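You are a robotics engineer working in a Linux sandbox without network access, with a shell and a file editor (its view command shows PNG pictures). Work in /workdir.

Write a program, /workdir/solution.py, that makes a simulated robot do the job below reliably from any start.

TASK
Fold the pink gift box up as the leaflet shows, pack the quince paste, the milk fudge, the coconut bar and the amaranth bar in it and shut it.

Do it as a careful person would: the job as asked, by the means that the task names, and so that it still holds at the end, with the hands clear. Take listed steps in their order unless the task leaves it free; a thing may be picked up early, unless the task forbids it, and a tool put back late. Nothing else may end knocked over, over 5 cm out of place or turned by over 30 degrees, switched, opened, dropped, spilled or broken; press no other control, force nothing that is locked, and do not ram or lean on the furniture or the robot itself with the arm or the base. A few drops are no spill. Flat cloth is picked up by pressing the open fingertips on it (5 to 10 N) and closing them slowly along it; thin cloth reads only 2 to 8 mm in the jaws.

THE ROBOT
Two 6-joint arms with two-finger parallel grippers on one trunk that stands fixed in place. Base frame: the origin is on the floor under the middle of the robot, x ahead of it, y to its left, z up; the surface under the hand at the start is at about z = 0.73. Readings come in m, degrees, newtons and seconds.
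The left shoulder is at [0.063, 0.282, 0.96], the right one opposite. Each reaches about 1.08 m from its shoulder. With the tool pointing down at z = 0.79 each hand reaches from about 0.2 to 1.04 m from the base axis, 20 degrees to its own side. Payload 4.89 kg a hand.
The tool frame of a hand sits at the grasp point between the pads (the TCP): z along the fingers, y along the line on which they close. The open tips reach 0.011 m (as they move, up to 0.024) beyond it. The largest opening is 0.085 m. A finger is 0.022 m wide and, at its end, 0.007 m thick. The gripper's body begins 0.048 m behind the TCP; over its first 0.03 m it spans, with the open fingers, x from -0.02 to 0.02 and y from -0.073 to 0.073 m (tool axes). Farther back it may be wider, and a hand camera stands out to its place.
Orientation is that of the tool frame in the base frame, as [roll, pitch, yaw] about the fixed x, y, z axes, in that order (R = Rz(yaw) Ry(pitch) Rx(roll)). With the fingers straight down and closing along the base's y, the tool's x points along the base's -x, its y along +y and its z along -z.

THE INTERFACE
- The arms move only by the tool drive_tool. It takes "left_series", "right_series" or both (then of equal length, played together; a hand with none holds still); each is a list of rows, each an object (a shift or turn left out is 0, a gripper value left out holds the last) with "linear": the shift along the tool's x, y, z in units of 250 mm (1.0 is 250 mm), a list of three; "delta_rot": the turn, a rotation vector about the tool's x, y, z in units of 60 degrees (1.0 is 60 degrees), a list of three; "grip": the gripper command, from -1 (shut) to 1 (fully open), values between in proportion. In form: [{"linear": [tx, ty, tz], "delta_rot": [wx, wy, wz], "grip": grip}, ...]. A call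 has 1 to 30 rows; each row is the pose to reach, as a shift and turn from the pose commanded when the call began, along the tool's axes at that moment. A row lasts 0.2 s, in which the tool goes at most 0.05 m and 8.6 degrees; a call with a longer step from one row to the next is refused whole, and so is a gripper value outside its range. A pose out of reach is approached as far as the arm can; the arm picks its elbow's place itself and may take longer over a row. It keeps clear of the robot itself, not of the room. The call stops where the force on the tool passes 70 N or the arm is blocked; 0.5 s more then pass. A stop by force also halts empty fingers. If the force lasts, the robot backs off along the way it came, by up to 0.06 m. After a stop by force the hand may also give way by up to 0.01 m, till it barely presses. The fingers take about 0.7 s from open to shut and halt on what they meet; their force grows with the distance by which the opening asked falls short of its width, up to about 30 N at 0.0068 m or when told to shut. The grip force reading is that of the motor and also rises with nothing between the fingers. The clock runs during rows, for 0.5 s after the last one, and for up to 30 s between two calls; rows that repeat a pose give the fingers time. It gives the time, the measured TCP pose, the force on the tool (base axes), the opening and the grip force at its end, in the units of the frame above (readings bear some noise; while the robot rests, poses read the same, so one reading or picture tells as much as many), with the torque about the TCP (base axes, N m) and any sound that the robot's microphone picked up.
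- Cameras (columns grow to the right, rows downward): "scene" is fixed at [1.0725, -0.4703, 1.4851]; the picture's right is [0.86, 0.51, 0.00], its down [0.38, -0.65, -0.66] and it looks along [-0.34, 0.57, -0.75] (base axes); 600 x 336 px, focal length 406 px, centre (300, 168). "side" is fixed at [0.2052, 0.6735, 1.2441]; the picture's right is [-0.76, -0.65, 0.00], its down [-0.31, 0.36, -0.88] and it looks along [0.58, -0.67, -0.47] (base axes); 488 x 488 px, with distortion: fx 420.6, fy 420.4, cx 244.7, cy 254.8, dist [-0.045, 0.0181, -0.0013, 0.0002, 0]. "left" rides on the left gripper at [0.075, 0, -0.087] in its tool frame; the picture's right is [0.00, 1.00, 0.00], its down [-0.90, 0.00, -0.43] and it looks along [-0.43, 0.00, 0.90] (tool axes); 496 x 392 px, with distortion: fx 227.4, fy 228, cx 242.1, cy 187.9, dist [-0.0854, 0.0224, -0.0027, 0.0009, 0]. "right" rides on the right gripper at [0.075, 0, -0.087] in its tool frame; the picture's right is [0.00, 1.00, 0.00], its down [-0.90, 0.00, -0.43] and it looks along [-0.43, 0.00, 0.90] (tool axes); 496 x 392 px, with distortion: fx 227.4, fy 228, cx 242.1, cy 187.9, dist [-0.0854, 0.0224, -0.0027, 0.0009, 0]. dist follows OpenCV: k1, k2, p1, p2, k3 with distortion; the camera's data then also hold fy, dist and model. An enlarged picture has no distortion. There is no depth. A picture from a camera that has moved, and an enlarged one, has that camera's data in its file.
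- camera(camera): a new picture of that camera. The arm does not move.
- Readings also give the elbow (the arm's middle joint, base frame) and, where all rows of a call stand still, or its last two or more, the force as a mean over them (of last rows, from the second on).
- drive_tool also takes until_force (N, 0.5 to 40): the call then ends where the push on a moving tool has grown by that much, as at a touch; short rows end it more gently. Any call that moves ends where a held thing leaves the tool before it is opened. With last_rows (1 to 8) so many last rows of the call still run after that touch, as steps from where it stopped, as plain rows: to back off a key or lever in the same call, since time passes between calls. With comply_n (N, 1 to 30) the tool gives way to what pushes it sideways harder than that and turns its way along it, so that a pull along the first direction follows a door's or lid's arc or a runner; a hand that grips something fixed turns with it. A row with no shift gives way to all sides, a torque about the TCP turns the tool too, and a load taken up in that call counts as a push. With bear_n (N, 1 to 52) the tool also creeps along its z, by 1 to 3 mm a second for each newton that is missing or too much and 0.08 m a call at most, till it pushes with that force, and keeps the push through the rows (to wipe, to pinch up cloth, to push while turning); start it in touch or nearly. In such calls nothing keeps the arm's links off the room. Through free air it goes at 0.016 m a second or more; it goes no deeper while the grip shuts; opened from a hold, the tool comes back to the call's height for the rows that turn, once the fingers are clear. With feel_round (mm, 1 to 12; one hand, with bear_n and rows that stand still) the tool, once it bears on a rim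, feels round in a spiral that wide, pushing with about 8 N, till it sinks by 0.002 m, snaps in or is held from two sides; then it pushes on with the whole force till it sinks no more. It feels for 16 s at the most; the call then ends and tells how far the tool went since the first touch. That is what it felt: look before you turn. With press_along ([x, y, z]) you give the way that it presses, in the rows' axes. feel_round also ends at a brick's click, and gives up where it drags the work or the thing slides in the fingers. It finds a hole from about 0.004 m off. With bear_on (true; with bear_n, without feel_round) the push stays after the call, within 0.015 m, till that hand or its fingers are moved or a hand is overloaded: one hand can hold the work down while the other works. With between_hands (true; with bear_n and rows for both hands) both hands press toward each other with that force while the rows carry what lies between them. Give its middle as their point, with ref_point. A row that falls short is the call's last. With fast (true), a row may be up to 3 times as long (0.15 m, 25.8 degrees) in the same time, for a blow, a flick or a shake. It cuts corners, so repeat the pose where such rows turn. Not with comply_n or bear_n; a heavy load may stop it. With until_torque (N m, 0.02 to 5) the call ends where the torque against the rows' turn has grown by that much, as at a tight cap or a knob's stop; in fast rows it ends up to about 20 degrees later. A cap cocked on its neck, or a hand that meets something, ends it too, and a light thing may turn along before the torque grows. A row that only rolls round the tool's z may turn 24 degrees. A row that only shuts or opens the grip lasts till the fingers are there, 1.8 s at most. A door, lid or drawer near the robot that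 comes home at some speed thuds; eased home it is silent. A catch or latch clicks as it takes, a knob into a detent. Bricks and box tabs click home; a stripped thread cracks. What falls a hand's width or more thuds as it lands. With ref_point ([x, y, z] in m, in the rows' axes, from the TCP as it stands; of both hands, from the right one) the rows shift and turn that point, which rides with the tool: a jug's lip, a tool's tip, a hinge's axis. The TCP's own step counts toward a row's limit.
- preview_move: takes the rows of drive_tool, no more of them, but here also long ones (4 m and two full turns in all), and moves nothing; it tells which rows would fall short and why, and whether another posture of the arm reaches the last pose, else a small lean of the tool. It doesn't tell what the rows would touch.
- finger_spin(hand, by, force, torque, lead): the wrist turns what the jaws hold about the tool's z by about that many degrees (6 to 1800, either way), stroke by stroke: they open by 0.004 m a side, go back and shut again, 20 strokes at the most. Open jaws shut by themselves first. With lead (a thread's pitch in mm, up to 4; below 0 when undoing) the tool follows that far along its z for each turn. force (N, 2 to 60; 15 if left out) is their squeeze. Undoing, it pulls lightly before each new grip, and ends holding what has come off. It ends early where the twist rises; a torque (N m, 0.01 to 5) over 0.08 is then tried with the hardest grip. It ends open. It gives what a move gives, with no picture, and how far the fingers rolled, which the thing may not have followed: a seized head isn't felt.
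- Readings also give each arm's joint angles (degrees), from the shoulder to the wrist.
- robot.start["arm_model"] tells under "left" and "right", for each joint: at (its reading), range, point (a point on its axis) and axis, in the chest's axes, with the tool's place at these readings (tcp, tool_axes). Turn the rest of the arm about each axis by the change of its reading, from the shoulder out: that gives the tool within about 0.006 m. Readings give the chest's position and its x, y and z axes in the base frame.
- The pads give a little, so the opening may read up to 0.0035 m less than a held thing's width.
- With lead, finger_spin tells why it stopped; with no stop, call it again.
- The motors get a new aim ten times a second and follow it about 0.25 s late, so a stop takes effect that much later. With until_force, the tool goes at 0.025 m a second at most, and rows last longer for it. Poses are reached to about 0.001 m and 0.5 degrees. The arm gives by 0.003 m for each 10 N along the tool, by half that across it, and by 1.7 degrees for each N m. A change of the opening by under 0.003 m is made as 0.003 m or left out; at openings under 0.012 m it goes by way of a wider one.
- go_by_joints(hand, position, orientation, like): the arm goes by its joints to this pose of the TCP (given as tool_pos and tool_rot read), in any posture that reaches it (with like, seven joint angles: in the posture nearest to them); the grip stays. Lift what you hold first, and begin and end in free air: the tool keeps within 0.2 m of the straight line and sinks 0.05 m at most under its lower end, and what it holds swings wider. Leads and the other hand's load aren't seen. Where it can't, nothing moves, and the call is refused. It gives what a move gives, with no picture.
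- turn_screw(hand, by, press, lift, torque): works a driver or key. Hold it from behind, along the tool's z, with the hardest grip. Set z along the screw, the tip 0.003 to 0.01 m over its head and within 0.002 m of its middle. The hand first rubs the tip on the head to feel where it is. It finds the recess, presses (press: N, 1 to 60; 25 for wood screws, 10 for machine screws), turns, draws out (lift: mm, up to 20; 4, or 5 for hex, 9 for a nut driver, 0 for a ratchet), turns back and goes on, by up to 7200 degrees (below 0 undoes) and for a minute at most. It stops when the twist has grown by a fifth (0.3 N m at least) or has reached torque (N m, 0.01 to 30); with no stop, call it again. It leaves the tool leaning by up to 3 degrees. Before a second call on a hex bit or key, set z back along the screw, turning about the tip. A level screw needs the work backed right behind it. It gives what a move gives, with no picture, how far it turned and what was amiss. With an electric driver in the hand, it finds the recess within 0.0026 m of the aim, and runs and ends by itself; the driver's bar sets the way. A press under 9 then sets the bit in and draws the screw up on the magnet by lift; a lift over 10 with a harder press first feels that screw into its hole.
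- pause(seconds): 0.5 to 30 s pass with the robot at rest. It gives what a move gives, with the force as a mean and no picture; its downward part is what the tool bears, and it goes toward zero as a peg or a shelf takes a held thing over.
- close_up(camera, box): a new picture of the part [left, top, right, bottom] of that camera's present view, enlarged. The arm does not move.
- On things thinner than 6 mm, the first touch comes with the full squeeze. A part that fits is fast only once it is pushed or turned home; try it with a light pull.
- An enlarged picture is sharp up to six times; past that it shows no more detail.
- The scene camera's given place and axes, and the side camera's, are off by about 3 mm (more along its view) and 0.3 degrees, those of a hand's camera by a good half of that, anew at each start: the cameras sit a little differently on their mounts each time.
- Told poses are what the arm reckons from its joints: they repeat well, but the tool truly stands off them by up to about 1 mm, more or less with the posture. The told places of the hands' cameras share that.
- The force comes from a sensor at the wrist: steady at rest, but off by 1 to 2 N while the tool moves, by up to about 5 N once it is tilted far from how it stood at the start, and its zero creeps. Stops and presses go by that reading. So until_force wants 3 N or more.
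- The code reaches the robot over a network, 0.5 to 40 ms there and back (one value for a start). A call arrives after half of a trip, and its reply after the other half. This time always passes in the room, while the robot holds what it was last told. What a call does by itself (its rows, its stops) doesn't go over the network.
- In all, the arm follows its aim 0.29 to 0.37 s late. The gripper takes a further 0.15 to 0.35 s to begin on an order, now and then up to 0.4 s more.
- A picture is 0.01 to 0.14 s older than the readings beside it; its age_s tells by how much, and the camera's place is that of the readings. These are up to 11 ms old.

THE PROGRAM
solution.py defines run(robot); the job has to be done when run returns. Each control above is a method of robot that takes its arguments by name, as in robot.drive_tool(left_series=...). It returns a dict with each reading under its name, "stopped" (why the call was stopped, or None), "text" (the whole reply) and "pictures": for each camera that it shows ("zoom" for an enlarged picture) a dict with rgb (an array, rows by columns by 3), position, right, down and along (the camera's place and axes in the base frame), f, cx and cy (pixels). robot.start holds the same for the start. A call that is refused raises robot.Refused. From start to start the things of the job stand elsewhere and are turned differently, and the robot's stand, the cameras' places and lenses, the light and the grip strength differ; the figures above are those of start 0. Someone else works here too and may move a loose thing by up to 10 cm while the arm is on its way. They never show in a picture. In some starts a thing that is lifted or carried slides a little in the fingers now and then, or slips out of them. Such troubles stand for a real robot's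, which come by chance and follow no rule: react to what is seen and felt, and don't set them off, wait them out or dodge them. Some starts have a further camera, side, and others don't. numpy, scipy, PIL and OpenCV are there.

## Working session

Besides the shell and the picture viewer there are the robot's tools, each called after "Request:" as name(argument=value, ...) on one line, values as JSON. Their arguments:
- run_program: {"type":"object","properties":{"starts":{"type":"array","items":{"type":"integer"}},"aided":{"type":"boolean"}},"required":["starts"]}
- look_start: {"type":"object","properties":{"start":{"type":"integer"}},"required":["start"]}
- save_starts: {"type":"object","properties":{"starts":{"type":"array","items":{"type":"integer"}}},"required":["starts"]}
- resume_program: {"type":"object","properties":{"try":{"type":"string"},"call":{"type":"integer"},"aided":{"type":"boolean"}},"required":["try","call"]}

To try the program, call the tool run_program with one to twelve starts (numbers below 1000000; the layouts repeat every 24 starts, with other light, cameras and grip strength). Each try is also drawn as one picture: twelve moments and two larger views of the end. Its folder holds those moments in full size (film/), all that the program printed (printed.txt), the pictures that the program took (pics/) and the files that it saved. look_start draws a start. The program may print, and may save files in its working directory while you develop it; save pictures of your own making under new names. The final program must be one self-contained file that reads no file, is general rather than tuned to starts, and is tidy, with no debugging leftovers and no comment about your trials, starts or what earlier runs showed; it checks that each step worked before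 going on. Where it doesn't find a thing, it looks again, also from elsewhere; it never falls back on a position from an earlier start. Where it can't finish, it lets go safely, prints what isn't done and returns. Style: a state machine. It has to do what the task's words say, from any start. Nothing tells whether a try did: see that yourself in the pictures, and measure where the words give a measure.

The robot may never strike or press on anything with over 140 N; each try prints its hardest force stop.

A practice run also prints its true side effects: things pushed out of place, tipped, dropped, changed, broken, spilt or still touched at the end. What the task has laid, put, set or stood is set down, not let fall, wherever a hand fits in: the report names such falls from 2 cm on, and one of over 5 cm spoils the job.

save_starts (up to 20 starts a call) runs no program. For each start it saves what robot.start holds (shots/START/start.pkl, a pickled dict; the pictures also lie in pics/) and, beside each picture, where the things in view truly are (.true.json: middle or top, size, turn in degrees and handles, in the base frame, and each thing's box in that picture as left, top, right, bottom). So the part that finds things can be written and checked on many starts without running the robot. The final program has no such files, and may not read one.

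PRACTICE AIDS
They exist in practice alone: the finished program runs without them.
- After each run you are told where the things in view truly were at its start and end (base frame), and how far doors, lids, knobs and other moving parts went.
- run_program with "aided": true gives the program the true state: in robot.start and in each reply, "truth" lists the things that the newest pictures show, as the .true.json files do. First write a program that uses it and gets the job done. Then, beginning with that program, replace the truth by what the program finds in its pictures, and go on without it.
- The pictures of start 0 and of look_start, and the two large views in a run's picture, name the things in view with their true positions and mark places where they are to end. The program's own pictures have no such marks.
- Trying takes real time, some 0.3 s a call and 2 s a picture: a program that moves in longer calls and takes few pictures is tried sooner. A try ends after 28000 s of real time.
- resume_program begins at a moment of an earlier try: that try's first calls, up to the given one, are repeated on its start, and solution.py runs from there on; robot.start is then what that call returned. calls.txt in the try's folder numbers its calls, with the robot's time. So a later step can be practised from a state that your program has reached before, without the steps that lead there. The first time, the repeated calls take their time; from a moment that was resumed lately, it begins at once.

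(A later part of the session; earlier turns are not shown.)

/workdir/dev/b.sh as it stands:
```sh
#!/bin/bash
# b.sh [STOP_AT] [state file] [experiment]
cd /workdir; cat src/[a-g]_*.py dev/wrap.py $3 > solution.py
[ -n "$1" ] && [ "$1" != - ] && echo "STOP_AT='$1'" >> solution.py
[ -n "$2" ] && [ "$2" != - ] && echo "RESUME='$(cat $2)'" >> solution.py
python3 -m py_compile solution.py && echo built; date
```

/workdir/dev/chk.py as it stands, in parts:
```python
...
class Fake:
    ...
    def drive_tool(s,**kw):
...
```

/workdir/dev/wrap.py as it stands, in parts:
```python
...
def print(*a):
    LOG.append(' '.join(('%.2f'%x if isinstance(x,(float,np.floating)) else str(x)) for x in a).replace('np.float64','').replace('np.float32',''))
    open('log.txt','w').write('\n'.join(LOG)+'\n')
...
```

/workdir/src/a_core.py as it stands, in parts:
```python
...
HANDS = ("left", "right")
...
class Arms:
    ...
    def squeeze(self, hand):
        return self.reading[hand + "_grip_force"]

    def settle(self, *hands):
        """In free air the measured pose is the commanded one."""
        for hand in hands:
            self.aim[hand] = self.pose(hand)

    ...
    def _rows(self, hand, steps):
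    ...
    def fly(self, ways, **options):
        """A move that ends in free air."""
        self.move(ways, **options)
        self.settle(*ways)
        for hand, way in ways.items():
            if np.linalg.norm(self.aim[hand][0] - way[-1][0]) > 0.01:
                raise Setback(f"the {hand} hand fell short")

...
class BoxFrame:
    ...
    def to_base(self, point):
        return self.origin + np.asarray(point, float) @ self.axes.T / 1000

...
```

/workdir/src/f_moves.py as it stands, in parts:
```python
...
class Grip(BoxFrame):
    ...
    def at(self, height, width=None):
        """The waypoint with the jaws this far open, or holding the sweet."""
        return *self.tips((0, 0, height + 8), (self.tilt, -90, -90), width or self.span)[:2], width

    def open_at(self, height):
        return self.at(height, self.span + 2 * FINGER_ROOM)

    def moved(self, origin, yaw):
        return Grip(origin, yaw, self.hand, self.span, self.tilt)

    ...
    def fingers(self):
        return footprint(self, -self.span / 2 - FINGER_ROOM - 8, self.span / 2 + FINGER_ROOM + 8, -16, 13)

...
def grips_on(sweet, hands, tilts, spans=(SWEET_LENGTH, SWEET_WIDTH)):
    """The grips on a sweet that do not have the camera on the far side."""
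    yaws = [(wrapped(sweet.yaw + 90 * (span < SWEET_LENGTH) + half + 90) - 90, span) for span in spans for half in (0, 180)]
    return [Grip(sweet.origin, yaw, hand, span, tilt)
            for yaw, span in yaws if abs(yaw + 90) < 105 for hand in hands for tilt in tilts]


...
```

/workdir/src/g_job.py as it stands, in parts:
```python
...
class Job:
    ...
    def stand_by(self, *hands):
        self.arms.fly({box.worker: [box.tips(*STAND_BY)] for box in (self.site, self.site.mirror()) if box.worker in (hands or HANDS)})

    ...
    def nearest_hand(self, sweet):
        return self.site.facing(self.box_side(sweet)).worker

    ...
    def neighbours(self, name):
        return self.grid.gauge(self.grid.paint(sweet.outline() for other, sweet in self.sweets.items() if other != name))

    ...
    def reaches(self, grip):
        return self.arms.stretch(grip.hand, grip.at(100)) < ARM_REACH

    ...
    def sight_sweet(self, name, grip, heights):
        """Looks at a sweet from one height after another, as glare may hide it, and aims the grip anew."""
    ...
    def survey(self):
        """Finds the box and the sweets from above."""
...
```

```bash
cd /workdir && cat src/d_scene.py && cat runs/060_start15/log.txt | cut -c1-420 && cat runs/060_start9/log.txt | cut -c1-420
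```

```text
class Table:
    """The table round the blank: its near edge and where its top is bare."""

    def __init__(self, views, grid, box):
        self.grid = grid
        card = grown(grid.paint(folded(box, {}, OUTLINES).values()), 4)
        strangeness = np.min([self._strangeness([view for view in views if view.hand == hand], box, card)
                              for hand in HANDS], 0)
        self.edge = self._near_edge(np.where(card, np.nan, strangeness))
        self.behind_edge = self.inland(np.dstack([grid.x, grid.y])) > 0
        bare = strangeness < 0.09
        parts = cv2.connectedComponents(np.uint8(~grown(~grown(bare | card, 3), 3) & self.behind_edge))[1]
        self.bare = parts == np.bincount(parts[card & self.behind_edge]).argmax()

    def _strangeness(self, views, box, card):
        """How far each cell's tint is from that of the table next to the blank. Warm or cool light counts for less."""
        photo = cv2.medianBlur(np.nan_to_num(blend([self.grid.photo(view, box.origin[2]) for view in views]), nan=9.0), 5)
        ring = grown(card, 20) & ~card & (photo[..., 2] < 9)
        if ring.sum() < 500:
            return np.full(card.shape, 9.0)
        redder, yellower, _ = cv2.split(photo - np.median(photo[ring], 0))
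        return np.hypot(np.maximum(redder, -0.45 * redder), yellower - 0.7 * redder)

    def _near_edge(self, strangeness):
        """The line x = slope * y + offset along which the table's colour begins."""
        window = np.lib.stride_tricks.sliding_window_view(np.minimum(strangeness, 0.15), 8, 0)
        step = np.nan_to_num(window[..., :4].mean(-1) - window[..., 4:].mean(-1)) * (strangeness[:-7] < 3)
        rows = np.indices(step.shape)[0]
        best = (-math.inf,)
        for slope in np.arange(-0.2, 0.2, 0.002):
            votes = np.bincount(np.int32(rows - slope * self.grid.y[:-7] / self.grid.step + 200.5).ravel(), step.ravel())
            best = max(best, (votes.max(), slope, self.grid.low[0] + (votes.argmax() - 196.5) * self.grid.step))
        return best[1:]

    def inland(self, points):
        """How far (mm) base-frame points lie behind the near edge."""
        return (points[..., 0] - np.polyval(self.edge, points[..., 1])) * 1000

    def open_ground(self):
        """Where something of a sweet's size has mostly bare table round it."""
        distance = np.hypot(*(np.indices((49, 49)) - 24)) * self.grid.step
        return self.behind_edge & (filtered(np.float32(self.bare | ~self.behind_edge), abs(distance - 0.041) < 0.006) > 0.55)


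SWEET_LENGTH, SWEET_WIDTH, SWEET_HEIGHT = 58.0, 34.0, 17.0
# How much redder and yellower each sweet's ends are than its paper band, in the order of packing.
TINTS = {"quince paste": (0.68, 0.36), "milk fudge": (0.30, 0.42), "coconut bar": (0.21, 0.99), "amaranth bar": (0.12, 0.32)}
SWEET_EDGE = edge_points(rectangle(-29, 29, -17, 17))[0]


class Sweet(BoxFrame):
    """A sweet lying flat: X runs along it."""

    def __init__(self, origin, yaw, score=0.0, tint=None):
        super().__init__(origin, yaw)
        self.score, self.tint = score, tint

    def outline(self):
        return self.to_base(SWEET_EDGE)


def search_sweets(views, grid, yaws, count, allowed=True, near=None):
    """The best matches for a pale band between two warm-coloured ends.

    From close to a place `near`, the sides show as well and make a sweet look broader."""
    photo = np.full((*grid.x.shape, 3), np.nan, np.float32)
    nearest = np.full(grid.x.shape, np.inf)
    for view in views:
        part = grid.photo(view, TABLE_HEIGHT + SWEET_HEIGHT / 2000)
        distance = np.hypot(grid.x - view.position[0], grid.y - view.position[1]) + ~(part[..., 2] > DARK)
        better = np.isfinite(part[..., 0]) & (distance < nearest)
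        photo[better], nearest[better] = part[better], distance[better]
    seen = np.isfinite(nearest) & allowed
    redness, yellowness, brightness = cv2.split(np.nan_to_num(photo))
    warmth = yellowness + 0.15 * redness
    sight = UP if near is None else views[0].position - near
    reach = round(0.052 / grid.step)
    cells = np.dstack(np.indices((2 * reach + 1,) * 2) - reach) * grid.step * 1000
    scores = []
    for yaw in yaws:
        along, across = (cells @ heading(yaw + quarter)[:2] for quarter in (0, 90))
        skew, side_skew = (sight @ heading(yaw + quarter) / sight[2] * SWEET_HEIGHT / 2 for quarter in (0, 90))
        long, wide = SWEET_LENGTH / 2 + abs(skew), SWEET_WIDTH / 2 + abs(side_skew)

        def share(value, low, high):
            return np.clip(np.minimum(value - low, high - value) / (grid.step * 1000) + 0.5, 0, 1)

        band = share(along + skew, -12, 12) * share(across, -wide, wide)
        pale, dull = filtered(brightness - warmth, band), filtered(warmth, band)
        cues = []
        for way in (1, -1):
            end = share(way * along, 12 - way * skew, long) * share(across, -wide, wide)
            beyond = share(way * along, 12 - way * skew, long + 7) * share(across, -wide - 7, wide + 7) - end
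            flank = share(along + skew, -12, 12) * share(way * across, wide, wide + 7)
            warm = filtered(warmth, end)
            cues += [warm - dull, warm - filtered(warmth, beyond), pale - filtered(brightness - warmth, end),
                     filtered(brightness, band) - filtered(brightness, flank) + 0.1]
        scores.append(np.prod(np.maximum(cues, 0), 0) ** (1 / len(cues)))
    score, angle = np.max(scores, 0) * seen, np.argmax(scores, 0)
    sweets = []
    for _ in range(count):
        cell = np.unravel_index(score.argmax(), score.shape)
        sweet = Sweet((*grid.place(cell), TABLE_HEIGHT), yaws[angle[cell]], score[cell])
        if sweet.score < 0.25:
            break
        ends, band = (grid.paint(sweet.to_base([(x, y, 0) for x, y in rectangle(*span, -12, 12)]) for span in spans)
                      for spans in (((16, 25), (-25, -16)), ((-9, 9),)))
        sweet.tint = (np.nanmedian(photo[ends], 0) - np.nanmedian(photo[band], 0))[:2]
        score[grown(grid.paint([sweet.outline()]), 0.015 / grid.step)] = 0
        sweets.append(sweet)
    return sweets


def confirm_sweet(view, sweet):
    """The exact pose of a sweet that lies about where it is thought to; None if it does not."""
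    grid = Grid(sweet.origin - 0.07, sweet.origin + 0.07, 0.001)
    close = np.hypot(grid.x - sweet.origin[0], grid.y - sweet.origin[1]) < 0.016
    found = search_sweets([view], grid, sweet.yaw + np.arange(-15, 16, 3), 1, close, sweet.origin)
    return found[0] if found else None


def named(sweets, names):
    """Gives each sweet the name that suits its tint."""
    order = min(permutations(names, len(sweets)),
                key=lambda order: sum(np.sum((sweet.tint - TINTS[name]) ** 2) for name, sweet in zip(order, sweets)))
    return dict(zip(order, sweets))
#2 SURVEY 14s 797,-120,-105.5 e(-1,1,0) site [640. -90.] 1 coc0.64e4 qui0.61e2 mil0.51e2 ama0.38e5
qui 6 size 56.90 D: 2.7 1.2* 3.4 3.4 E: 2.4 1.5 3.3 0.8 C: 1.2 0.2 0.9 1.4 K: 1.7* 1.6 1.6* 3.9 L: 3.4 3.1 4.3 2.8 M: 2.7 3.0 2.4 2.1 N: 3.7 5.1 4.2 3.2 O: 1.7 3.1 2.2 2.6
milk fudge moved
#73 SURVEY 277s 797,-120,-105.5 e(-1,1,0)
mil 6 size 54.60 D: 3.4 3.8 2.6 2.9 E: 1.1 6.9 1.8 6.1 C: 0.7 1.5 0.4 0.5 K: 4.6 5.5 3.4* 5.0 L: 5.8 2.6*^ 5.5 4.6 M: 3.5 0.1 3.0 3.2 N: 8.3 5.9 9.4 9.3 O: 5.2 3.6 6.4 3.8
ama 30 size 51.15 D: 5.2 5.3 6.0 1.1 E: 7.2 7.4 9.3 0.1 C: 1.1 1.7 3.6 0.1 K: 7.5 7.0 1.4* 2.3 L: 7.4 7.1 0.2* 5.0 M: 5.8 5.6* 0.1 1.8 N: 12.3 14.9 0.4* 11.6 O: 6.6 7.3 0.9* 3.8
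[758s #167] end
#2 SURVEY 13s 826,-11,96.4 e(-0,-0,-0) site [542.   0.] 1 coc0.93e2 qui0.56e0 mil0.55e4 ama0.48e1
qui 6 size 50.73 D: 3.6 1.2* 2.9 3.0 E: 1.9 0.1 1.0 1.5 C: 0.9* 0.1 1.8 1.1 K: 5.6 2.5 0.2^ 3.0 L: 3.5* 3.6 6.7 12.8* M: 8.9* 1.5 15.2* 0.7 N: 3.5 5.0 3.9 5.7 O: 1.6* 2.8*^ 3.1 3.3
mil 6 size 56.16 D: 3.4 5.6 3.0* 4.6 E: 1.5 1.3 4.1 1.5 C: 1.5 1.4 0.1 0.8 K: 5.4 4.2 4.2 4.8 L: 5.6 4.8 3.9 6.3 M: 3.0 2.8 4.7 2.7* N: 7.9 8.1 8.0 7.6 O: 6.7 3.8 6.0 5.7
ama 6 size 56.85 D: 4.5 6.3 4.4 4.6 E: 1.3 3.2 4.4 0.5 C: 0.9 1.9 0.1 0.3 K: 5.1 4.1 2.9 4.8 L: 6.4 6.7 3.7 4.3 M: 4.6 1.4* 2.3* 2.4* N: 8.5 7.6 7.7 6.5 O: 6.8 2.6 6.1 2.2
[721s #148] end
```

```bash
cd /workdir && cat src/e_folds.py
```

```text
# The motions that fold the card. Each takes the box's frame as its working hand sees it. A crease keeps only
# about three fifths of its bend, so free panels are bent far over and held there while the card sets.
SETTING_TIME = 5
TIPPING_LEAN, UNDER_LEAN, BASE_LEAN = (46, -110, -110), (52, 5, -90), (25, 180, -90)
PINCH_LEAN, PINCH_X = (28, 180, 180), -32
FLAP_LEAN, FLAP_X = (14, 180, 180), -22
UPRIGHT, WALL_Y = (0, 0, -90), -6
BACKING_LEAN = (44, 127, 112)
WAY_BEHIND = (((-200, 50, 150), (30, 165, 170)), ((-135, 92, 70), (44, 135, 120)), ((-15, 80, 40), BACKING_LEAN))
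# Back wall's angle, lid's angle, place along the lid, X, the hand's lean and its gap from the card.
LID_LIFT = ((10, 7, 121, 61, (52, 5, -90), 10), (18, 14, 121, 61, (52, 8, -90), 10), (27, 21, 121, 60, (52, 15, -90), 9),
            (36, 28, 120, 59, (52, 25, -90), 7), (45, 35, 118, 58, (52, 38, -90), 4), (55, 42, 115, 58, (52, 50, -90), 0),
            (60, 35, 70, 58, (52, 55, -90), 0), (68, 26, 25, 58, (52, 55, -90), 0), (78, 22, 3, 58, (52, 55, -90), 0))
# A panel's angle and the hand's lean at it.
BACK_EAR_LEANS = ((-20, 52, 45, -105), (0, 52, 30, -118), (20, 52, 15, -118), (40, 51, -3, -118), (60, 45, -20, -112),
                  (80, 38, -25, -105), (120, 38, -30, -105), (160, 34, -40, -95))
WING_LEANS = ((-30, 50, 40, -90), (0, 50, 30, -90), (60, 50, -10, -90), (110, 50, -40, -90), (150, 50, -60, -90))


def lean_at(angle, leans):
    angles, *columns = zip(*leans)
    return [np.interp(angle, angles, column) for column in columns]


def press_base(arms, box, x=-40, y=2, lean=BASE_LEAN):
    """The holding hand presses the base on the table, and goes on pressing."""
    arms.fly({box.holder: [box.corner((x, y, 22), lean), box.corner((x, y, 6), lean)]})
    arms.bear(box.holder, 25, stay=True)


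def release_base(arms, box):
    arms.lift_off(box.holder)
    arms.fly({box.holder: [box.tips((-90, 0, 110), BASE_LEAN)]})


def behind_lid(box, wall, lid, along, x, lean, gap=0):
    """The waypoint that touches the lid (along > 0) or the back wall from outside, `along` mm from their hinge."""
    angle = wall + lid if along > 0 else wall
    push = np.array([0, -sin(angle), cos(angle)])
    point = np.array([x, HALF_DEPTH + WALL * cos(wall) + along * cos(angle), CARD / 2 + WALL * sin(wall) + along * sin(angle)])
    return box.corner(point - push * (CARD / 2 + gap), lean, push + (-0.05, 0, 0))


def under_lid(box, point):
    return box.corner(point, UNDER_LEAN, (-0.3, 0, 1))


def approach_blank(arms, box):
    arms.fly({box.holder: [box.corner((-20, -65, z), TIPPING_LEAN) for z in (90, 10)],
              box.worker: [under_lid(box, (130, 228, 120)), under_lid(box, (100, 228, 22))]})


def lift_lid(arms, box):
    """Tips the blank over the table's edge so that a finger gets under the lid, and lifts it with the back wall."""
    arms.move({box.holder: [box.corner((-20, -64, -11), TIPPING_LEAN)]}, stride=5)
    arms.fly({box.worker: [under_lid(box, (62, 226, 19))]}, stride=20)
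    arms.move({box.holder: [box.corner((-20, -65, 10), TIPPING_LEAN)]}, stride=8)
    press_base(arms, box, -20, -8, TIPPING_LEAN)
    arms.move({box.worker: [behind_lid(box, *station) for station in LID_LIFT]}, stride=30)


def go_behind_lid(arms, box, wall, lid, along):
    arms.fly({box.worker: [box.tips((180, 130, 90), (50, 40, -90)), behind_lid(box, wall, lid, along, 55, (52, 52, -90), 10)]})


def set_back_wall(arms, box):
    def at(angle, gap=0):
        lean = lean_at(angle, ((100, 52, 55, -90), (105, 52, 55, -85), (145, 42, 55, -45)))
        return behind_lid(box, angle, 0, -8, np.interp(angle, (90, 150), (56, 50)), lean, gap)

    arms.move({box.worker: [at(angle) for angle in (90, 105, 120, 135, 147, 158)]}, stride=30)
    arms.wait(SETTING_TIME)
    arms.fly({box.worker: [at(135), at(115), at(95), at(80, 12), box.tips((140, 115, 95), (45, 40, -90))]}, stride=30)


def set_front_wall(arms, box):
    def at(angle):
        push = np.array([0, sin(angle), cos(angle)])
        point = np.array([35, -HALF_DEPTH - 42 * cos(angle), CARD / 2 + 42 * sin(angle)]) - push * CARD / 2
        return box.corner(point, (np.interp(angle, (90, 150), (35, 12)), -70, -70), push if angle > 40 else (0, 1, 0.3))

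    lean = (35, -70, -70)
    arms.fly({box.worker: [box.corner((100, -150, 100), lean), box.corner((35, -125, -25), lean, (0, 1, 0.3))]})
    arms.move({box.worker: [at(angle) for angle in (-35, -20, 0, 15, 30, 45, 60, 75, 90, 105, 120, 135, 146, 156)]}, stride=20)
    arms.wait(SETTING_TIME)
    arms.fly({box.worker: [at(135), at(115), at(95), at(75), box.tips((70, -90, 100), lean)]}, stride=25)


def pinching(box, x, y, z, lean):
    """The waypoint that shuts the jaws on upright card."""
    return *box.tips((x, y, z), lean, 2)[:2], 0


def pinch(arms, hand, waypoint, what):
    arms.move({hand: [waypoint] * 3})
    if arms.width(hand) < CARD / 2:
        raise Setback(f"the fingers missed the {what}")


def pinch_front_wall(arms, box):
    arms.fly({box.holder: [box.tips((PINCH_X + dx, y, z), PINCH_LEAN, 30)
                           for dx, y, z in ((-70, -60, 130), (-19, -56, 66), (0, -56, 30))]})
    pinch(arms, box.holder, pinching(box, PINCH_X, -HALF_DEPTH, 30, PINCH_LEAN), "front wall")


def release_front_wall(arms, box):
    arms.grip(box.holder, 24)
    arms.fly({box.holder: [box.tips((PINCH_X - 19, -55, 66), PINCH_LEAN, 24), box.tips((-150, -60, 125), PINCH_LEAN, 24)]})


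def slide_box(arms, box):
    """Slides the box, held by its front wall, to this pose."""
    arms.move({box.holder: [pinching(box, PINCH_X, -HALF_DEPTH, 30, PINCH_LEAN)]}, stride=15, swing=4)


def on_ear(box, end, angle, lean, height=7):
    push = np.array([-sin(angle), -end * cos(angle), 0])
    z = height - tip_corners(attitude(*lean), 0)[:, 2].min()
    point = np.array([HALF_WIDTH + 32 * cos(angle), end * (HALF_DEPTH - 32 * sin(angle)), z])
    return box.touching(point - push * CARD / 2, lean, push)


def set_front_ear(arms, box):
    def at(angle, height=7):
        return on_ear(box, -1, angle, (18, angle - 90, -90), height)

    arms.fly({box.worker: [at(-45, 75), at(-45)]})
    arms.move({box.worker: [at(angle) for angle in np.linspace(-45, 160, 12)]}, stride=30)
    arms.wait(SETTING_TIME)
    arms.fly({box.worker: [at(135), at(110), at(90), at(72), at(72, 80)]}, stride=30)


def set_back_ear(arms, box):
    def at(angle):
        return on_ear(box, 1, angle, lean_at(angle, BACK_EAR_LEANS))

    arms.fly({box.worker: [box.tips((190, 20, 100), (45, 20, -90)), box.tips((170, 95, 30), (52, 45, -105)), at(-40)]})
    arms.move({box.worker: [at(angle) for angle in np.linspace(-40, 160, 14)]}, stride=30)
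    arms.wait(SETTING_TIME)
    arms.fly({box.worker: [*map(at, (140, 120, 100, 85, 70)), box.tips((150, 0, 80), (40, -20, -100))]}, stride=30)


def nudge_upright(arms, box, forward):
    """Pushes the lid `forward` degrees, which stands it and the sagged back wall up again."""
    def at(wall, lid, gap=0):
        return behind_lid(box, wall, lid, 25, 55, (52, 50, -90), gap)

    go_behind_lid(arms, box, 75, -20, 25)
    arms.move({box.worker: [at(80, -16), at(92, -12), at(92, forward)]}, stride=8)
    arms.wait(3)
    arms.fly({box.worker: [at(80, -16, 6)]}, stride=8)
    arms.fly({box.worker: [box.tips((180, 130, 90), (50, 40, -90))]})


def inner_finger(box, point, lean, width):
    """The waypoint that puts at a point the tip of the finger nearer to the box's middle."""
    across = attitude(*lean)[:, 1]
    return box.tips(np.asarray(point) + across * np.sign(across[0]) * (width / 2 + 3.2), lean, width)


def wrap_side_wall(arms, box):
    """Lifts the side from below, lays it over the ears and turns the inner wall down beside them."""
    y = WALL_Y

    def lifting(angle):
        radius = np.interp(angle, (0, 60), (104, 92))
        point = (85.85 + radius * cos(angle) + 4 * sin(angle), np.interp(angle, (52, 90), (-41, y)),
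                 CARD / 2 + radius * sin(angle) - 4 * cos(angle))
        return inner_finger(box, point, (35, np.interp(angle, (25, 80), (-25, -10)), -90), np.interp(angle, (25, 70), (0, 54)))

    def laying(angle, along=40):
        point = (85.3 - along * sin(angle) + 3 * cos(angle), y, 52.8 + along * cos(angle) + 2 * sin(angle))
        return inner_finger(box, point, lean_at(angle, ((0, 35, -10, -90), (62, 20, 0, -90), (115, 3, 0, -90))), 54)

    arms.fly({box.worker: [inner_finger(box, point, (35, -25, -90), 0) for point in ((212, -41, 70), (207, -41, -13))]})
    arms.move({box.worker: [lifting(angle) for angle in (-5, 0, 12, 25, 34, 43, 52, 61, 70, 80, 90)]}, stride=20)
    arms.move({box.worker: [laying(angle) for angle in (10, 25, 40, 55, 70, 85)]}, stride=15)
    astride = [box.tips((87.5 - width / 2, y, z), UPRIGHT, width)
               for width, z in ((46, 26), (40, 22), (34, 16), (28, 10), (22, 8), (22, 8))]
    arms.move({box.worker: [laying(100, 43), laying(112, 46), inner_finger(box, (38, y, 28), UPRIGHT, 54), *astride]}, stride=6)


def straddle_side_wall(arms, box):
    arms.fly({box.worker: [box.tips((80, WALL_Y, z), UPRIGHT, 36) for z in (110, 70)]})
    arms.move({box.worker: [box.tips((80, WALL_Y, 20), UPRIGHT, 36), box.tips((78, WALL_Y, 8), UPRIGHT, 22)]}, stride=12)


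def squeeze_side_wall(arms, box):
    """Squeezes the inner wall against the outer one; returns the thickness of both."""
    arms.move({box.worker: [(*box.tips((82.5, WALL_Y, 8), UPRIGHT, 10)[:2], 0)] * 5})
    thickness = arms.width(box.worker)
    arms.move({box.worker: [box.tips((HALF_WIDTH, WALL_Y, 8), UPRIGHT, max(14, thickness + 6))] * 2})
    arms.fly({box.worker: [box.tips((HALF_WIDTH, WALL_Y, 62), UPRIGHT, max(14, thickness + 6))]}, stride=25)
    return thickness


def press_side_wall(arms, box, y):
    """Presses on the wall's top to drive its tabs into their slots."""
    arms.fly({box.worker: [box.tips((83, y, z), UPRIGHT) for z in (62, 58)]})
    arms.bear(box.worker, 15)
    arms.lift_off(box.worker)


def pinch_flap(arms, box):
    arms.fly({box.holder: [box.tips((FLAP_X + dx, y, z), FLAP_LEAN, 40)
                           for dx, y, z in ((-140, 10, 240), (-13, 55, 228), (0, 55, 172))]})
    pinch(arms, box.holder, pinching(box, FLAP_X, 54.5, 172, FLAP_LEAN), "flap")


def release_flap(arms, box):
    arms.grip(box.holder, 30)
    arms.fly({box.holder: [box.tips((FLAP_X - 13, 55, 228), FLAP_LEAN, 30), box.tips((-180, 10, 230), (25, 180, -130), 30)]})


def set_wing(arms, box):
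    def at(angle):
        lean, push = lean_at(angle, WING_LEANS), np.array([-sin(angle), -cos(angle), 0])
        return box.touching(np.array([77.8 + 30 * cos(angle), 54 - 30 * sin(angle), 116]) - push * CARD / 2, lean, push)

    arms.fly({box.worker: [box.tips((190, 20, 150), (45, 20, -90)), box.tips((170, 95, 125), (50, 40, -90)), at(-30)]})
    arms.move({box.worker: [at(angle) for angle in np.linspace(-30, 146, 12)]}, stride=30)
    arms.wait(SETTING_TIME)
    arms.fly({box.worker: [*map(at, (125, 100, 80, 65)), box.tips((170, 0, 130), (45, -10, -90))]}, stride=30)


def back_box(arms, box):
    """The holding hand stands behind the back wall, so that the box cannot slide away."""
    arms.fly({box.holder: [box.tips(*station) for station in WAY_BEHIND]})
    arms.fly({box.holder: [box.corner((0, 53.6, 36), BACKING_LEAN, (0, -1, 0))]}, stride=15)


def leave_back(arms, box):
    arms.fly({box.holder: [box.tips(*station) for station in WAY_BEHIND[::-1]]})


def set_flap(arms, box):
    """The hand that pinches the flap bends it forward about its crease, easing the lid back, and lets go."""
    position, axes, _ = pinching(box, FLAP_X, 54.5, 172, FLAP_LEAN)
    hinge, crease = box.to_base([(0, 54.5, RIM), (0, 54.5, RIM + LID)])

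    def at(angle, width=None, off=0.0):
        bend, ease = (turn(heading(box.yaw), part) for part in (angle, np.interp(angle, (66, 102), (0, -8))))
        return hinge + ease @ (crease - hinge + bend @ (position + UP * off - crease)), ease @ bend @ axes, width

    arms.move({box.holder: [at(angle) for angle in np.linspace(0, 102, 9)]})
    arms.wait(SETTING_TIME)
    arms.move({box.holder: [at(angle) for angle in (90, 78, 66)]})
    arms.grip(box.holder, 30)
    arms.fly({box.holder: [at(66, 30, 0.05)]})


def tuck_flap(arms, box, lid, flap):
    """One finger draws the lid down by the flap; with the other on the lid, it steers the flap in behind the front wall."""
    def at(lid, flap, gap=0.0):
        down_flap, down_lid = np.array([0, -sin(lid + flap), cos(lid + flap)]), np.array([0, sin(lid), -cos(lid)])
        out = np.array([0, cos(lid + flap), sin(lid + flap)])
        on_flap = 29 * down_flap + out * CARD / 2
        from_lid = on_flap - np.array([0, cos(lid), sin(lid)]) * CARD / 2
        chord = down_lid * (from_lid @ down_lid + math.sqrt(38 ** 2 - np.cross(from_lid, down_lid)[0] ** 2)) - from_lid
        tilt = max(math.degrees(math.atan2(chord[2], chord[1])), 15 - lid / 4, 4)
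        across = np.array([0, cos(tilt), sin(tilt)])
        crease = np.array([0, HALF_DEPTH, RIM]) - LID * down_lid
        return box.tips(crease + on_flap + out * (gap + max(0, 6.5 * across @ out)) + 19 * across, (tilt, -90, 0), 38)

    arms.fly({box.worker: [at(lid, flap, 45), at(lid, flap, 8)]})
    drawing = ((3, 68), (15, 74), (30, 84), (45, 96))
    arms.move({box.worker: [at(max(lid, angle), bend) for angle, bend in drawing]}, stride=12)
    steering = ((55, 111), (61, 119), (65, 117), (69, 110))
    arms.move({box.worker: [at(max(lid, angle), bend) for angle, bend in steering]}, stride=5)


def press_lid(arms, box):
    """The back finger takes the lid over and presses it home."""
    def at(lid, tilt):
        out, across = np.array([0, cos(lid), sin(lid)]), np.array([0, cos(tilt), sin(tilt)])
        point = np.array([0, HALF_DEPTH - 73 * sin(lid), RIM + 73 * cos(lid)])
        return box.tips(point + out * (CARD / 2 + max(0, -6.5 * across @ out)) - 19 * across, (tilt, -90, 0), 38)

    arms.move({box.worker: [at(*station) for station in ((71, 20), (75, 8), (81, -4), (87, -10), (91.5, -12))]}, stride=8)
    arms.wait(SETTING_TIME)
    arms.fly({box.worker: [arms.raised(box.worker, 120)]})
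```

```bash
cd /workdir && cat > dev/x61.py <<'E'
def experiment(job,spy):
    a=job.arms; job.survey(); job.stand_by(); rng=np.random.default_rng(1)
    def rows(h,steps,**k):
        r=spy.r.drive_tool(**{h+'_series':a._rows(h,steps)},**k); a.reading=r
        if r['stopped']: a.settle(h)
        else: a.aim[h]=steps[-1][:2]
        return '*' if r['stopped'] else ''
    for name in ('quince paste','milk fudge','amaranth bar'):
        for attempt in range(2):
            s=job.sweets[name]; nb=job.neighbours(name); span=58.
            G=[g for g in grips_on(s,HANDS,(6,18,30),[span]) if job.reaches(g) and nb(g.fingers())>2]
            if not G: break
            g=max(G,key=lambda g:20*(g.hand==job.nearest_hand(s))-g.tilt/6); h=g.hand
            a.fly({h:[g.open_at(130)]})
            try:
                for heights in ((100,140),(40,70,100)): g=job.sight_sweet(name,g,heights)
            except Setback: print(name,'moved'); job.survey(); job.stand_by(); continue
            a.fly({h:[g.open_at(30)]}); a.fly({h:[g.open_at(0)]},stride=16)
            q=name[0]=='q'; w=58-(3.0 if q else 1.5); o=[]
            for n in range(14):
                gj=g.moved(g.to_base((rng.uniform(-.7,.7),0,0)),g.yaw+rng.uniform(-1,1))
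                e0=rows(h,[gj.at(0,w+3.2)]*4)
                e=rows(h,[(*a.aim[h],w)]*7); f0=a.squeeze(h)
                e2=rows(h,[gj.at(15),gj.at(30)]+[gj.at(30)]*3); f=a.squeeze(h)
                e3=rows(h,[gj.at(15),gj.at(6),gj.at(0.5),gj.at(0.5)]); f3=a.squeeze(h)
                e4=rows(h,[gj.open_at(0.5)]*3)
                o.append(f'{e0}{f0:.1f}{e}/{f:.1f}{e2}'+(f'/{f3}{e3}' if e3 or abs(f3-f)>.7 else '')+(f'!{e4}' if e4 else ''))
            print(name[:3],g.tilt,*o)
            a.fly({h:[g.open_at(130)]}); job.stand_by()
            break
E
dev/b.sh - - dev/x61.py
```

```text
built
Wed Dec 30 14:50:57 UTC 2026
```

Request:
run_program(starts=[1,9,15,18,20], aided=true)

```text
start 1: the program ran to its end; ended at 271 s after 178 calls; force stops 0; side effects: none; picture: runs/061_start1/film.png
truly, at the start (base frame, m): pink gift box middle [0.737, 0.099, 0.731], turned -124.0 degrees; quince paste middle [0.712, 0.44, 0.739], turned 75.0 degrees; pink gift box inside top [0.74, 0.097, 0.732], turned -124.0 degrees; milk fudge middle [0.975, -0.126, 0.739], turned -92.0 degrees; coconut bar middle [0.758, -0.179, 0.739], turned -55.0 degrees; amaranth bar middle [0.991, 0.227, 0.739], turned 178.0 degrees; pink gift box right inner wall middle [0.642, -0.04, 0.731], turned to 0.0 degrees (shut 90.0, open 0.0); pink gift box right wall top middle [0.658, -0.017, 0.731], turned to 0.0 degrees (shut 90.0, open 0.0); pink gift box right outer wall middle [0.674, 0.006, 0.731], turned to -0.0 degrees (shut 90.0, open 0.0); pink gift box left front ear middle [0.732, 0.231, 0.731], turned to -0.0 degrees (shut 90.0, open 0.0); pink gift box front wall middle [0.671, 0.143, 0.731], turned to 0.0 degrees (shut 90.0, open 0.0); pink gift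 box right front ear middle [0.612, 0.054, 0.731], turned to -0.0 degrees (shut 90.0, open 0.0); pink gift box right back ear middle [0.741, -0.033, 0.731], turned to 0.0 degrees (shut 90.0, open 0.0); pink gift box left outer wall middle [0.8, 0.191, 0.731], turned to -0.0 degrees (shut 90.0, open 0.0); pink gift box right lid wing middle [0.814, -0.071, 0.731], turned to 0.0 degrees (shut 90.0, open 0.0); brass wing nut middle [0.84, 0.497, 0.83], turned -90.0 degrees
truly, at the end (base frame, m): pink gift box middle [0.737, 0.099, 0.731], turned -124.0 degrees; quince paste middle [0.714, 0.439, 0.739], turned 74.0 degrees; pink gift box inside top [0.74, 0.097, 0.732], turned -124.0 degrees; milk fudge middle [0.978, -0.126, 0.739], turned -93.0 degrees; coconut bar middle [0.758, -0.179, 0.739], turned -55.0 degrees; amaranth bar middle [0.991, 0.227, 0.739], turned 178.0 degrees; pink gift box left front ear middle [0.732, 0.231, 0.731], turned to -0.0 degrees (shut 90.0, open 0.0); pink gift box right inner wall middle [0.642, -0.04, 0.731], turned to 0.0 degrees (shut 90.0, open 0.0); brass wing nut middle [0.84, 0.497, 0.83], turned -90.0 degrees; pink gift box right wall top middle [0.658, -0.017, 0.731], turned to 0.0 degrees (shut 90.0, open 0.0); pink gift box right back ear middle [0.741, -0.033, 0.731], turned to 0.0 degrees (shut 90.0, open 0.0); pink gift box right outer wall middle [0.674, 0.006, 0.731], turned to -0.0 degrees (shut 90.0, open 0.0); pink gift box right lid wing middle [0.814, -0.071, 0.731], turned to 0.0 degrees (shut 90.0, open 0.0); pink gift box front wall middle [0.671, 0.143, 0.731], turned to 0.0 degrees (shut 90.0, open 0.0); mill bridge middle [0.84, 0.561, 0.819], turned -90.0 degrees; pink gift box left inner wall middle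 [0.831, 0.238, 0.731], turned to 0.0 degrees (shut 90.0, open 0.0)
truly, parts that move: pink gift box right inner wall turns from 90 (shut) to 0 (open) degrees: 0 at the start, 0 to 0 on the way, 0 at the end; pink gift box right wall top turns from 90 (shut) to 0 (open) degrees: 0 at the start, 0 to 0 on the way, 0 at the end; pink gift box right outer wall turns from 90 (shut) to 0 (open) degrees: -0 at the start, -0 to -0 on the way, -0 at the end; pink gift box left front ear turns from 90 (shut) to 0 (open) degrees: -0 at the start, -0 to -0 on the way, -0 at the end; pink gift box front wall turns from 90 (shut) to 0 (open) degrees: 0 at the start, 0 to 0 on the way, 0 at the end; pink gift box right front ear turns from 90 (shut) to 0 (open) degrees: -0 at the start, -0 to -0 on the way, -0 at the end; pink gift box right back ear turns from 90 (shut) to 0 (open) degrees: 0 at the start, 0 to 0 on the way, 0 at the end; pink gift box left outer wall turns from 90 (shut) to 0 (open) degrees: -0 at the start, -0 to -0 on the way, -0 at the end

start 9: the program ran to its end; ended at 398 s after 278 calls; force stops 0; side effects: none; picture: runs/061_start9/film.png
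truly, at the start (base frame, m): pink gift box middle [0.826, -0.011, 0.731], turned 96.0 degrees; quince paste middle [0.624, 0.314, 0.739], turned 10.0 degrees; pink gift box inside top [0.822, -0.012, 0.732], turned 96.0 degrees; milk fudge middle [0.802, -0.267, 0.739], turned 130.0 degrees; coconut bar middle [0.626, -0.275, 0.739], turned -68.0 degrees; amaranth bar middle [0.679, 0.181, 0.739], turned -30.0 degrees; brass wing nut middle [0.74, 0.397, 0.83], turned -90.0 degrees; pink gift box left lid wing middle [0.678, -0.125, 0.731], turned to 0.0 degrees (shut 90.0, open 0.0); pink gift box tuck flap middle [0.595, -0.037, 0.731], turned to -0.0 degrees (shut 90.0, open 0.0); mill bridge middle [0.74, 0.461, 0.819], turned -90.0 degrees; pink gift box lid middle [0.669, -0.029, 0.731], turned to -0.0 degrees (shut 90.0, open 0.0); brass wing nut middle [0.74, 0.525, 0.83], turned -90.0 degrees; pink gift box left back ear middle [0.76, -0.126, 0.731], turned to 0.0 degrees (shut 90.0, open 0.0); new grinding disc middle [0.82, 0.321, 0.742], turned -90.0 degrees; pink gift box back wall middle [0.747, -0.02, 0.731], turned to -0.0 degrees (shut 90.0, open 0.0); pink gift box right lid wing middle [0.657, 0.067, 0.731], turned to 0.0 degrees (shut 90.0, open 0.0)
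truly, at the end (base frame, m): pink gift box middle [0.826, -0.011, 0.731], turned 96.0 degrees; quince paste middle [0.724, 0.308, 0.739], turned 9.0 degrees; pink gift box inside top [0.822, -0.012, 0.732], turned 96.0 degrees; milk fudge middle [0.805, -0.264, 0.738], turned 129.0 degrees; coconut bar middle [0.626, -0.275, 0.739], turned -68.0 degrees; amaranth bar middle [0.682, 0.185, 0.739], turned -30.0 degrees; brass wing nut middle [0.74, 0.397, 0.83], turned -90.0 degrees; mill bridge middle [0.74, 0.461, 0.819], turned -90.0 degrees; pink gift box left lid wing middle [0.678, -0.125, 0.731], turned to 0.0 degrees (shut 90.0, open 0.0); pink gift box right lid wing middle [0.657, 0.067, 0.731], turned to 0.0 degrees (shut 90.0, open 0.0); pink gift box tuck flap middle [0.595, -0.037, 0.731], turned to -0.0 degrees (shut 90.0, open 0.0); brass wing nut middle [0.74, 0.525, 0.83], turned -90.0 degrees; pink gift box left back ear middle [0.76, -0.126, 0.731], turned to 0.0 degrees (shut 90.0, open 0.0); new grinding disc middle [0.82, 0.321, 0.742], turned -90.0 degrees; pink gift box right back ear middle [0.737, 0.086, 0.731], turned to 0.0 degrees (shut 90.0, open 0.0); pink gift box lid middle [0.669, -0.029, 0.731], turned to -0.0 degrees (shut 90.0, open 0.0)
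truly, parts that move: pink gift box left lid wing turns from 90 (shut) to 0 (open) degrees: 0 at the start, 0 to 0 on the way, 0 at the end; pink gift box tuck flap turns from 90 (shut) to 0 (open) degrees: -0 at the start, -0 to -0 on the way, -0 at the end; pink gift box lid turns from 90 (shut) to 0 (open) degrees: -0 at the start, -0 to -0 on the way, -0 at the end; pink gift box left back ear turns from 90 (shut) to 0 (open) degrees: 0 at the start, 0 to 0 on the way, 0 at the end; pink gift box back wall turns from 90 (shut) to 0 (open) degrees: -0 at the start, -0 to -0 on the way, -0 at the end; pink gift box right lid wing turns from 90 (shut) to 0 (open) degrees: 0 at the start, 0 to 0 on the way, 0 at the end; pink gift box right back ear turns from 90 (shut) to 0 (open) degrees: 0 at the start, 0 to 0 on the way, 0 at the end; pink gift box right outer wall turns from 90 (shut) to 0 (open) degrees: -0 at the start, -0 to -0 on the way, -0 at the end

start 15: the program ran to its end; ended at 406 s after 278 calls; force stops 0; side effects: sweet fudge broken; picture: runs/061_start15/film.png
truly, at the start (base frame, m): pink gift box middle [0.798, -0.119, 0.731], turned -105.0 degrees; quince paste middle [0.783, 0.16, 0.739], turned 129.0 degrees; pink gift box inside top [0.802, -0.121, 0.732], turned -105.0 degrees; milk fudge middle [0.823, -0.366, 0.739], turned 136.0 degrees; coconut bar middle [0.961, -0.307, 0.74], turned -51.0 degrees; amaranth bar middle [0.955, 0.03, 0.739], turned 84.0 degrees; pink gift box right inner wall middle [0.753, -0.282, 0.731], turned to 0.0 degrees (shut 90.0, open 0.0); pink gift box right wall top middle [0.761, -0.255, 0.731], turned to 0.0 degrees (shut 90.0, open 0.0); pink gift box right outer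 wall middle [0.768, -0.227, 0.731], turned to 0.0 degrees (shut 90.0, open 0.0); pink gift box right front ear middle [0.695, -0.202, 0.731], turned to -0.0 degrees (shut 90.0, open 0.0); pink gift box right back ear middle [0.845, -0.243, 0.731], turned to 0.0 degrees (shut 90.0, open 0.0); brass wing nut middle [0.84, 0.297, 0.83], turned -90.0 degrees; mill bridge middle [0.84, 0.361, 0.819], turned -90.0 degrees; pink gift box right lid wing middle [0.926, -0.255, 0.731], turned to -0.0 degrees (shut 90.0, open 0.0); pink gift box front wall middle [0.722, -0.099, 0.731], turned to -0.0 degrees (shut 90.0, open 0.0); brass wing nut middle [0.84, 0.425, 0.83], turned -90.0 degrees
truly, at the end (base frame, m): pink gift box middle [0.798, -0.119, 0.731], turned -105.0 degrees; quince paste middle [0.786, 0.159, 0.737], turned 128.0 degrees; pink gift box inside top [0.802, -0.121, 0.732], turned -105.0 degrees; milk fudge middle [0.737, -0.399, 0.738], turned 151.0 degrees; coconut bar middle [0.961, -0.307, 0.74], turned -51.0 degrees; amaranth bar middle [0.977, 0.027, 0.739], turned 84.0 degrees; pink gift box right inner wall middle [0.753, -0.282, 0.731], turned to 0.0 degrees (shut 90.0, open 0.0); brass wing nut middle [0.84, 0.297, 0.83], turned -90.0 degrees; pink gift box right wall top middle [0.761, -0.255, 0.731], turned to 0.0 degrees (shut 90.0, open 0.0); pink gift box right front ear middle [0.695, -0.202, 0.731], turned to -0.0 degrees (shut 90.0, open 0.0); pink gift box right outer wall middle [0.768, -0.227, 0.731], turned to 0.0 degrees (shut 90.0, open 0.0); mill bridge middle [0.84, 0.361, 0.819], turned -90.0 degrees; pink gift box left front ear middle [0.751, 0.004, 0.731], turned to -0.0 degrees (shut 90.0, open 0.0); pink gift box right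 back ear middle [0.845, -0.243, 0.731], turned to 0.0 degrees (shut 90.0, open 0.0); pink gift box left inner wall middle [0.842, 0.043, 0.731], turned to 0.0 degrees (shut 90.0, open 0.0); brass wing nut middle [0.84, 0.425, 0.83], turned -90.0 degrees
truly, parts that move: pink gift box right inner wall turns from 90 (shut) to 0 (open) degrees: 0 at the start, 0 to 0 on the way, 0 at the end; pink gift box right wall top turns from 90 (shut) to 0 (open) degrees: 0 at the start, 0 to 0 on the way, 0 at the end; pink gift box right outer wall turns from 90 (shut) to 0 (open) degrees: 0 at the start, 0 to 0 on the way, 0 at the end; pink gift box right front ear turns from 90 (shut) to 0 (open) degrees: -0 at the start, -0 to -0 on the way, -0 at the end; pink gift box right back ear turns from 90 (shut) to 0 (open) degrees: 0 at the start, 0 to 0 on the way, 0 at the end; pink gift box right lid wing turns from 90 (shut) to 0 (open) degrees: -0 at the start, -0 to -0 on the way, -0 at the end; pink gift box front wall turns from 90 (shut) to 0 (open) degrees: -0 at the start, -0 to -0 on the way, -0 at the end; pink gift box left front ear turns from 90 (shut) to 0 (open) degrees: -0 at the start, -0 to -0 on the way, -0 at the end

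start 18: the program ran to its end; ended at 395 s after 259 calls; force stops 0; side effects: none; picture: runs/061_start18/film.png
truly, at the start (base frame, m): pink gift box middle [0.732, -0.067, 0.731], turned -70.0 degrees; quince paste middle [0.734, 0.242, 0.739], turned 145.0 degrees; pink gift box inside top [0.736, -0.065, 0.732], turned -70.0 degrees; milk fudge middle [0.777, -0.282, 0.74], turned -82.0 degrees; coconut bar middle [0.928, -0.288, 0.739], turned 93.0 degrees; amaranth bar middle [0.947, 0.146, 0.739], turned 27.0 degrees; brass wing nut middle [0.79, 0.397, 0.83], turned -90.0 degrees; pink gift box left inner wall middle [0.674, 0.091, 0.731], turned to 0.0 degrees (shut 90.0, open 0.0); pink gift box right front ear middle [0.696, -0.194, 0.731], turned to -0.0 degrees (shut 90.0, open 0.0); pink gift box left wall top middle [0.684, 0.065, 0.731], turned to 0.0 degrees (shut 90.0, open 0.0); pink gift box left outer wall middle [0.693, 0.038, 0.731], turned to -0.0 degrees (shut 90.0, open 0.0); pink gift box left back ear middle [0.768, 0.06, 0.731], turned to 0.0 degrees (shut 90.0, open 0.0); pink gift box front wall middle [0.658, -0.094, 0.731], turned to 0.0 degrees (shut 90.0, open 0.0); pink gift box left front ear middle [0.622, 0.006, 0.731], turned to -0.0 degrees (shut 90.0, open 0.0); mill bridge middle [0.79, 0.461, 0.819], turned -90.0 degrees; pink gift box left lid wing middle [0.849, 0.079, 0.731], turned to 0.0 degrees (shut 90.0, open 0.0)
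truly, at the end (base frame, m): pink gift box middle [0.732, -0.067, 0.731], turned -70.0 degrees; quince paste middle [0.737, 0.243, 0.739], turned 144.0 degrees; pink gift box inside top [0.736, -0.065, 0.732], turned -70.0 degrees; milk fudge middle [0.777, -0.281, 0.74], turned -81.0 degrees; coconut bar middle [0.928, -0.288, 0.739], turned 93.0 degrees; amaranth bar middle [0.944, 0.144, 0.739], turned 21.0 degrees; pink gift box right front ear middle [0.696, -0.194, 0.731], turned to 0.0 degrees (shut 90.0, open 0.0); brass wing nut middle [0.79, 0.397, 0.83], turned -90.0 degrees; pink gift box left inner wall middle [0.674, 0.091, 0.731], turned to -0.0 degrees (shut 90.0, open 0.0); pink gift box right inner wall middle [0.791, -0.225, 0.731], turned to -0.0 degrees (shut 90.0, open 0.0); pink gift box right wall top middle [0.781, -0.198, 0.731], turned to -0.0 degrees (shut 90.0, open 0.0); pink gift box front wall middle [0.658, -0.094, 0.731], turned to 0.0 degrees (shut 90.0, open 0.0); pink gift box left wall top middle [0.684, 0.065, 0.731], turned to -0.0 degrees (shut 90.0, open 0.0); pink gift box right outer wall middle [0.771, -0.172, 0.731], turned to 0.0 degrees (shut 90.0, open 0.0); mill bridge middle [0.79, 0.461, 0.819], turned -90.0 degrees; pink gift box left outer wall middle [0.693, 0.038, 0.731], turned to 0.0 degrees (shut 90.0, open 0.0)
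truly, parts that move: pink gift box left inner wall turns from 90 (shut) to 0 (open) degrees: 0 at the start, 0 to 0 on the way, -0 at the end; pink gift box right front ear turns from 90 (shut) to 0 (open) degrees: -0 at the start, -0 to -0 on the way, 0 at the end; pink gift box left wall top turns from 90 (shut) to 0 (open) degrees: 0 at the start, 0 to 0 on the way, -0 at the end; pink gift box left outer wall turns from 90 (shut) to 0 (open) degrees: -0 at the start, -0 to -0 on the way, 0 at the end; pink gift box left back ear turns from 90 (shut) to 0 (open) degrees: 0 at the start, 0 to 0 on the way, -0 at the end; pink gift box front wall turns from 90 (shut) to 0 (open) degrees: 0 at the start, 0 to 0 on the way, 0 at the end; pink gift box left front ear turns from 90 (shut) to 0 (open) degrees: -0 at the start, -0 to -0 on the way, -0 at the end; pink gift box left lid wing turns from 90 (shut) to 0 (open) degrees: 0 at the start, 0 to 0 on the way, 0 at the end

start 20: the program ran to its end; ended at 381 s after 259 calls; force stops 0; side effects: none; picture: runs/061_start20/film.png
truly, at the start (base frame, m): pink gift box middle [0.687, -0.026, 0.731], turned -67.0 degrees; quince paste middle [0.69, 0.252, 0.739], turned -162.0 degrees; pink gift box inside top [0.691, -0.024, 0.732], turned -67.0 degrees; milk fudge middle [0.715, -0.289, 0.739], turned 136.0 degrees; coconut bar middle [0.803, -0.253, 0.739], turned 172.0 degrees; amaranth bar middle [0.84, 0.209, 0.739], turned -30.0 degrees; brass wing nut middle [0.79, 0.397, 0.83], turned -90.0 degrees; pink gift box left inner wall middle [0.621, 0.129, 0.731], turned to 0.0 degrees (shut 90.0, open 0.0); pink gift box left wall top middle [0.632, 0.103, 0.731], turned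 to 0.0 degrees (shut 90.0, open 0.0); mill bridge middle [0.79, 0.461, 0.819], turned -90.0 degrees; pink gift box right front ear middle [0.657, -0.155, 0.731], turned to -0.0 degrees (shut 90.0, open 0.0); pink gift box left back ear middle [0.717, 0.103, 0.731], turned to 0.0 degrees (shut 90.0, open 0.0); pink gift box left outer wall middle [0.643, 0.077, 0.731], turned to -0.0 degrees (shut 90.0, open 0.0); pink gift box left lid wing middle [0.796, 0.126, 0.731], turned to 0.0 degrees (shut 90.0, open 0.0); pink gift box right inner wall middle [0.753, -0.181, 0.731], turned to 0.0 degrees (shut 90.0, open 0.0); pink gift box right wall top middle [0.742, -0.155, 0.731], turned to 0.0 degrees (shut 90.0, open 0.0)
truly, at the end (base frame, m): pink gift box middle [0.687, -0.026, 0.731], turned -67.0 degrees; quince paste middle [0.69, 0.249, 0.739], turned -163.0 degrees; pink gift box inside top [0.691, -0.024, 0.732], turned -67.0 degrees; milk fudge middle [0.717, -0.287, 0.739], turned 134.0 degrees; coconut bar middle [0.803, -0.253, 0.739], turned 172.0 degrees; amaranth bar middle [0.843, 0.209, 0.739], turned -31.0 degrees; pink gift box left inner wall middle [0.621, 0.129, 0.731], turned to 0.0 degrees (shut 90.0, open 0.0); pink gift box right front ear middle [0.657, -0.155, 0.731], turned to -0.0 degrees (shut 90.0, open 0.0); pink gift box left wall top middle [0.632, 0.103, 0.731], turned to 0.0 degrees (shut 90.0, open 0.0); brass wing nut middle [0.79, 0.397, 0.83], turned -90.0 degrees; pink gift box left outer wall middle [0.643, 0.077, 0.731], turned to -0.0 degrees (shut 90.0, open 0.0); pink gift box right inner wall middle [0.753, -0.181, 0.731], turned to 0.0 degrees (shut 90.0, open 0.0); pink gift box left back ear middle [0.717, 0.103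, 0.731], turned to 0.0 degrees (shut 90.0, open 0.0); pink gift box right wall top middle [0.742, -0.155, 0.731], turned to 0.0 degrees (shut 90.0, open 0.0); pink gift box right outer wall middle [0.731, -0.129, 0.731], turned to -0.0 degrees (shut 90.0, open 0.0); pink gift box left front ear middle [0.574, 0.042, 0.731], turned to -0.0 degrees (shut 90.0, open 0.0)
truly, parts that move: pink gift box left inner wall turns from 90 (shut) to 0 (open) degrees: 0 at the start, 0 to 0 on the way, 0 at the end; pink gift box left wall top turns from 90 (shut) to 0 (open) degrees: 0 at the start, 0 to 0 on the way, 0 at the end; pink gift box right front ear turns from 90 (shut) to 0 (open) degrees: -0 at the start, -0 to -0 on the way, -0 at the end; pink gift box left back ear turns from 90 (shut) to 0 (open) degrees: 0 at the start, 0 to 0 on the way, 0 at the end; pink gift box left outer wall turns from 90 (shut) to 0 (open) degrees: -0 at the start, -0 to -0 on the way, -0 at the end; pink gift box left lid wing turns from 90 (shut) to 0 (open) degrees: 0 at the start, 0 to 0 on the way, 0 at the end; pink gift box right inner wall turns from 90 (shut) to 0 (open) degrees: 0 at the start, 0 to 0 on the way, 0 at the end; pink gift box right wall top turns from 90 (shut) to 0 (open) degrees: 0 at the start, 0 to 0 on the way, 0 at the end
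```

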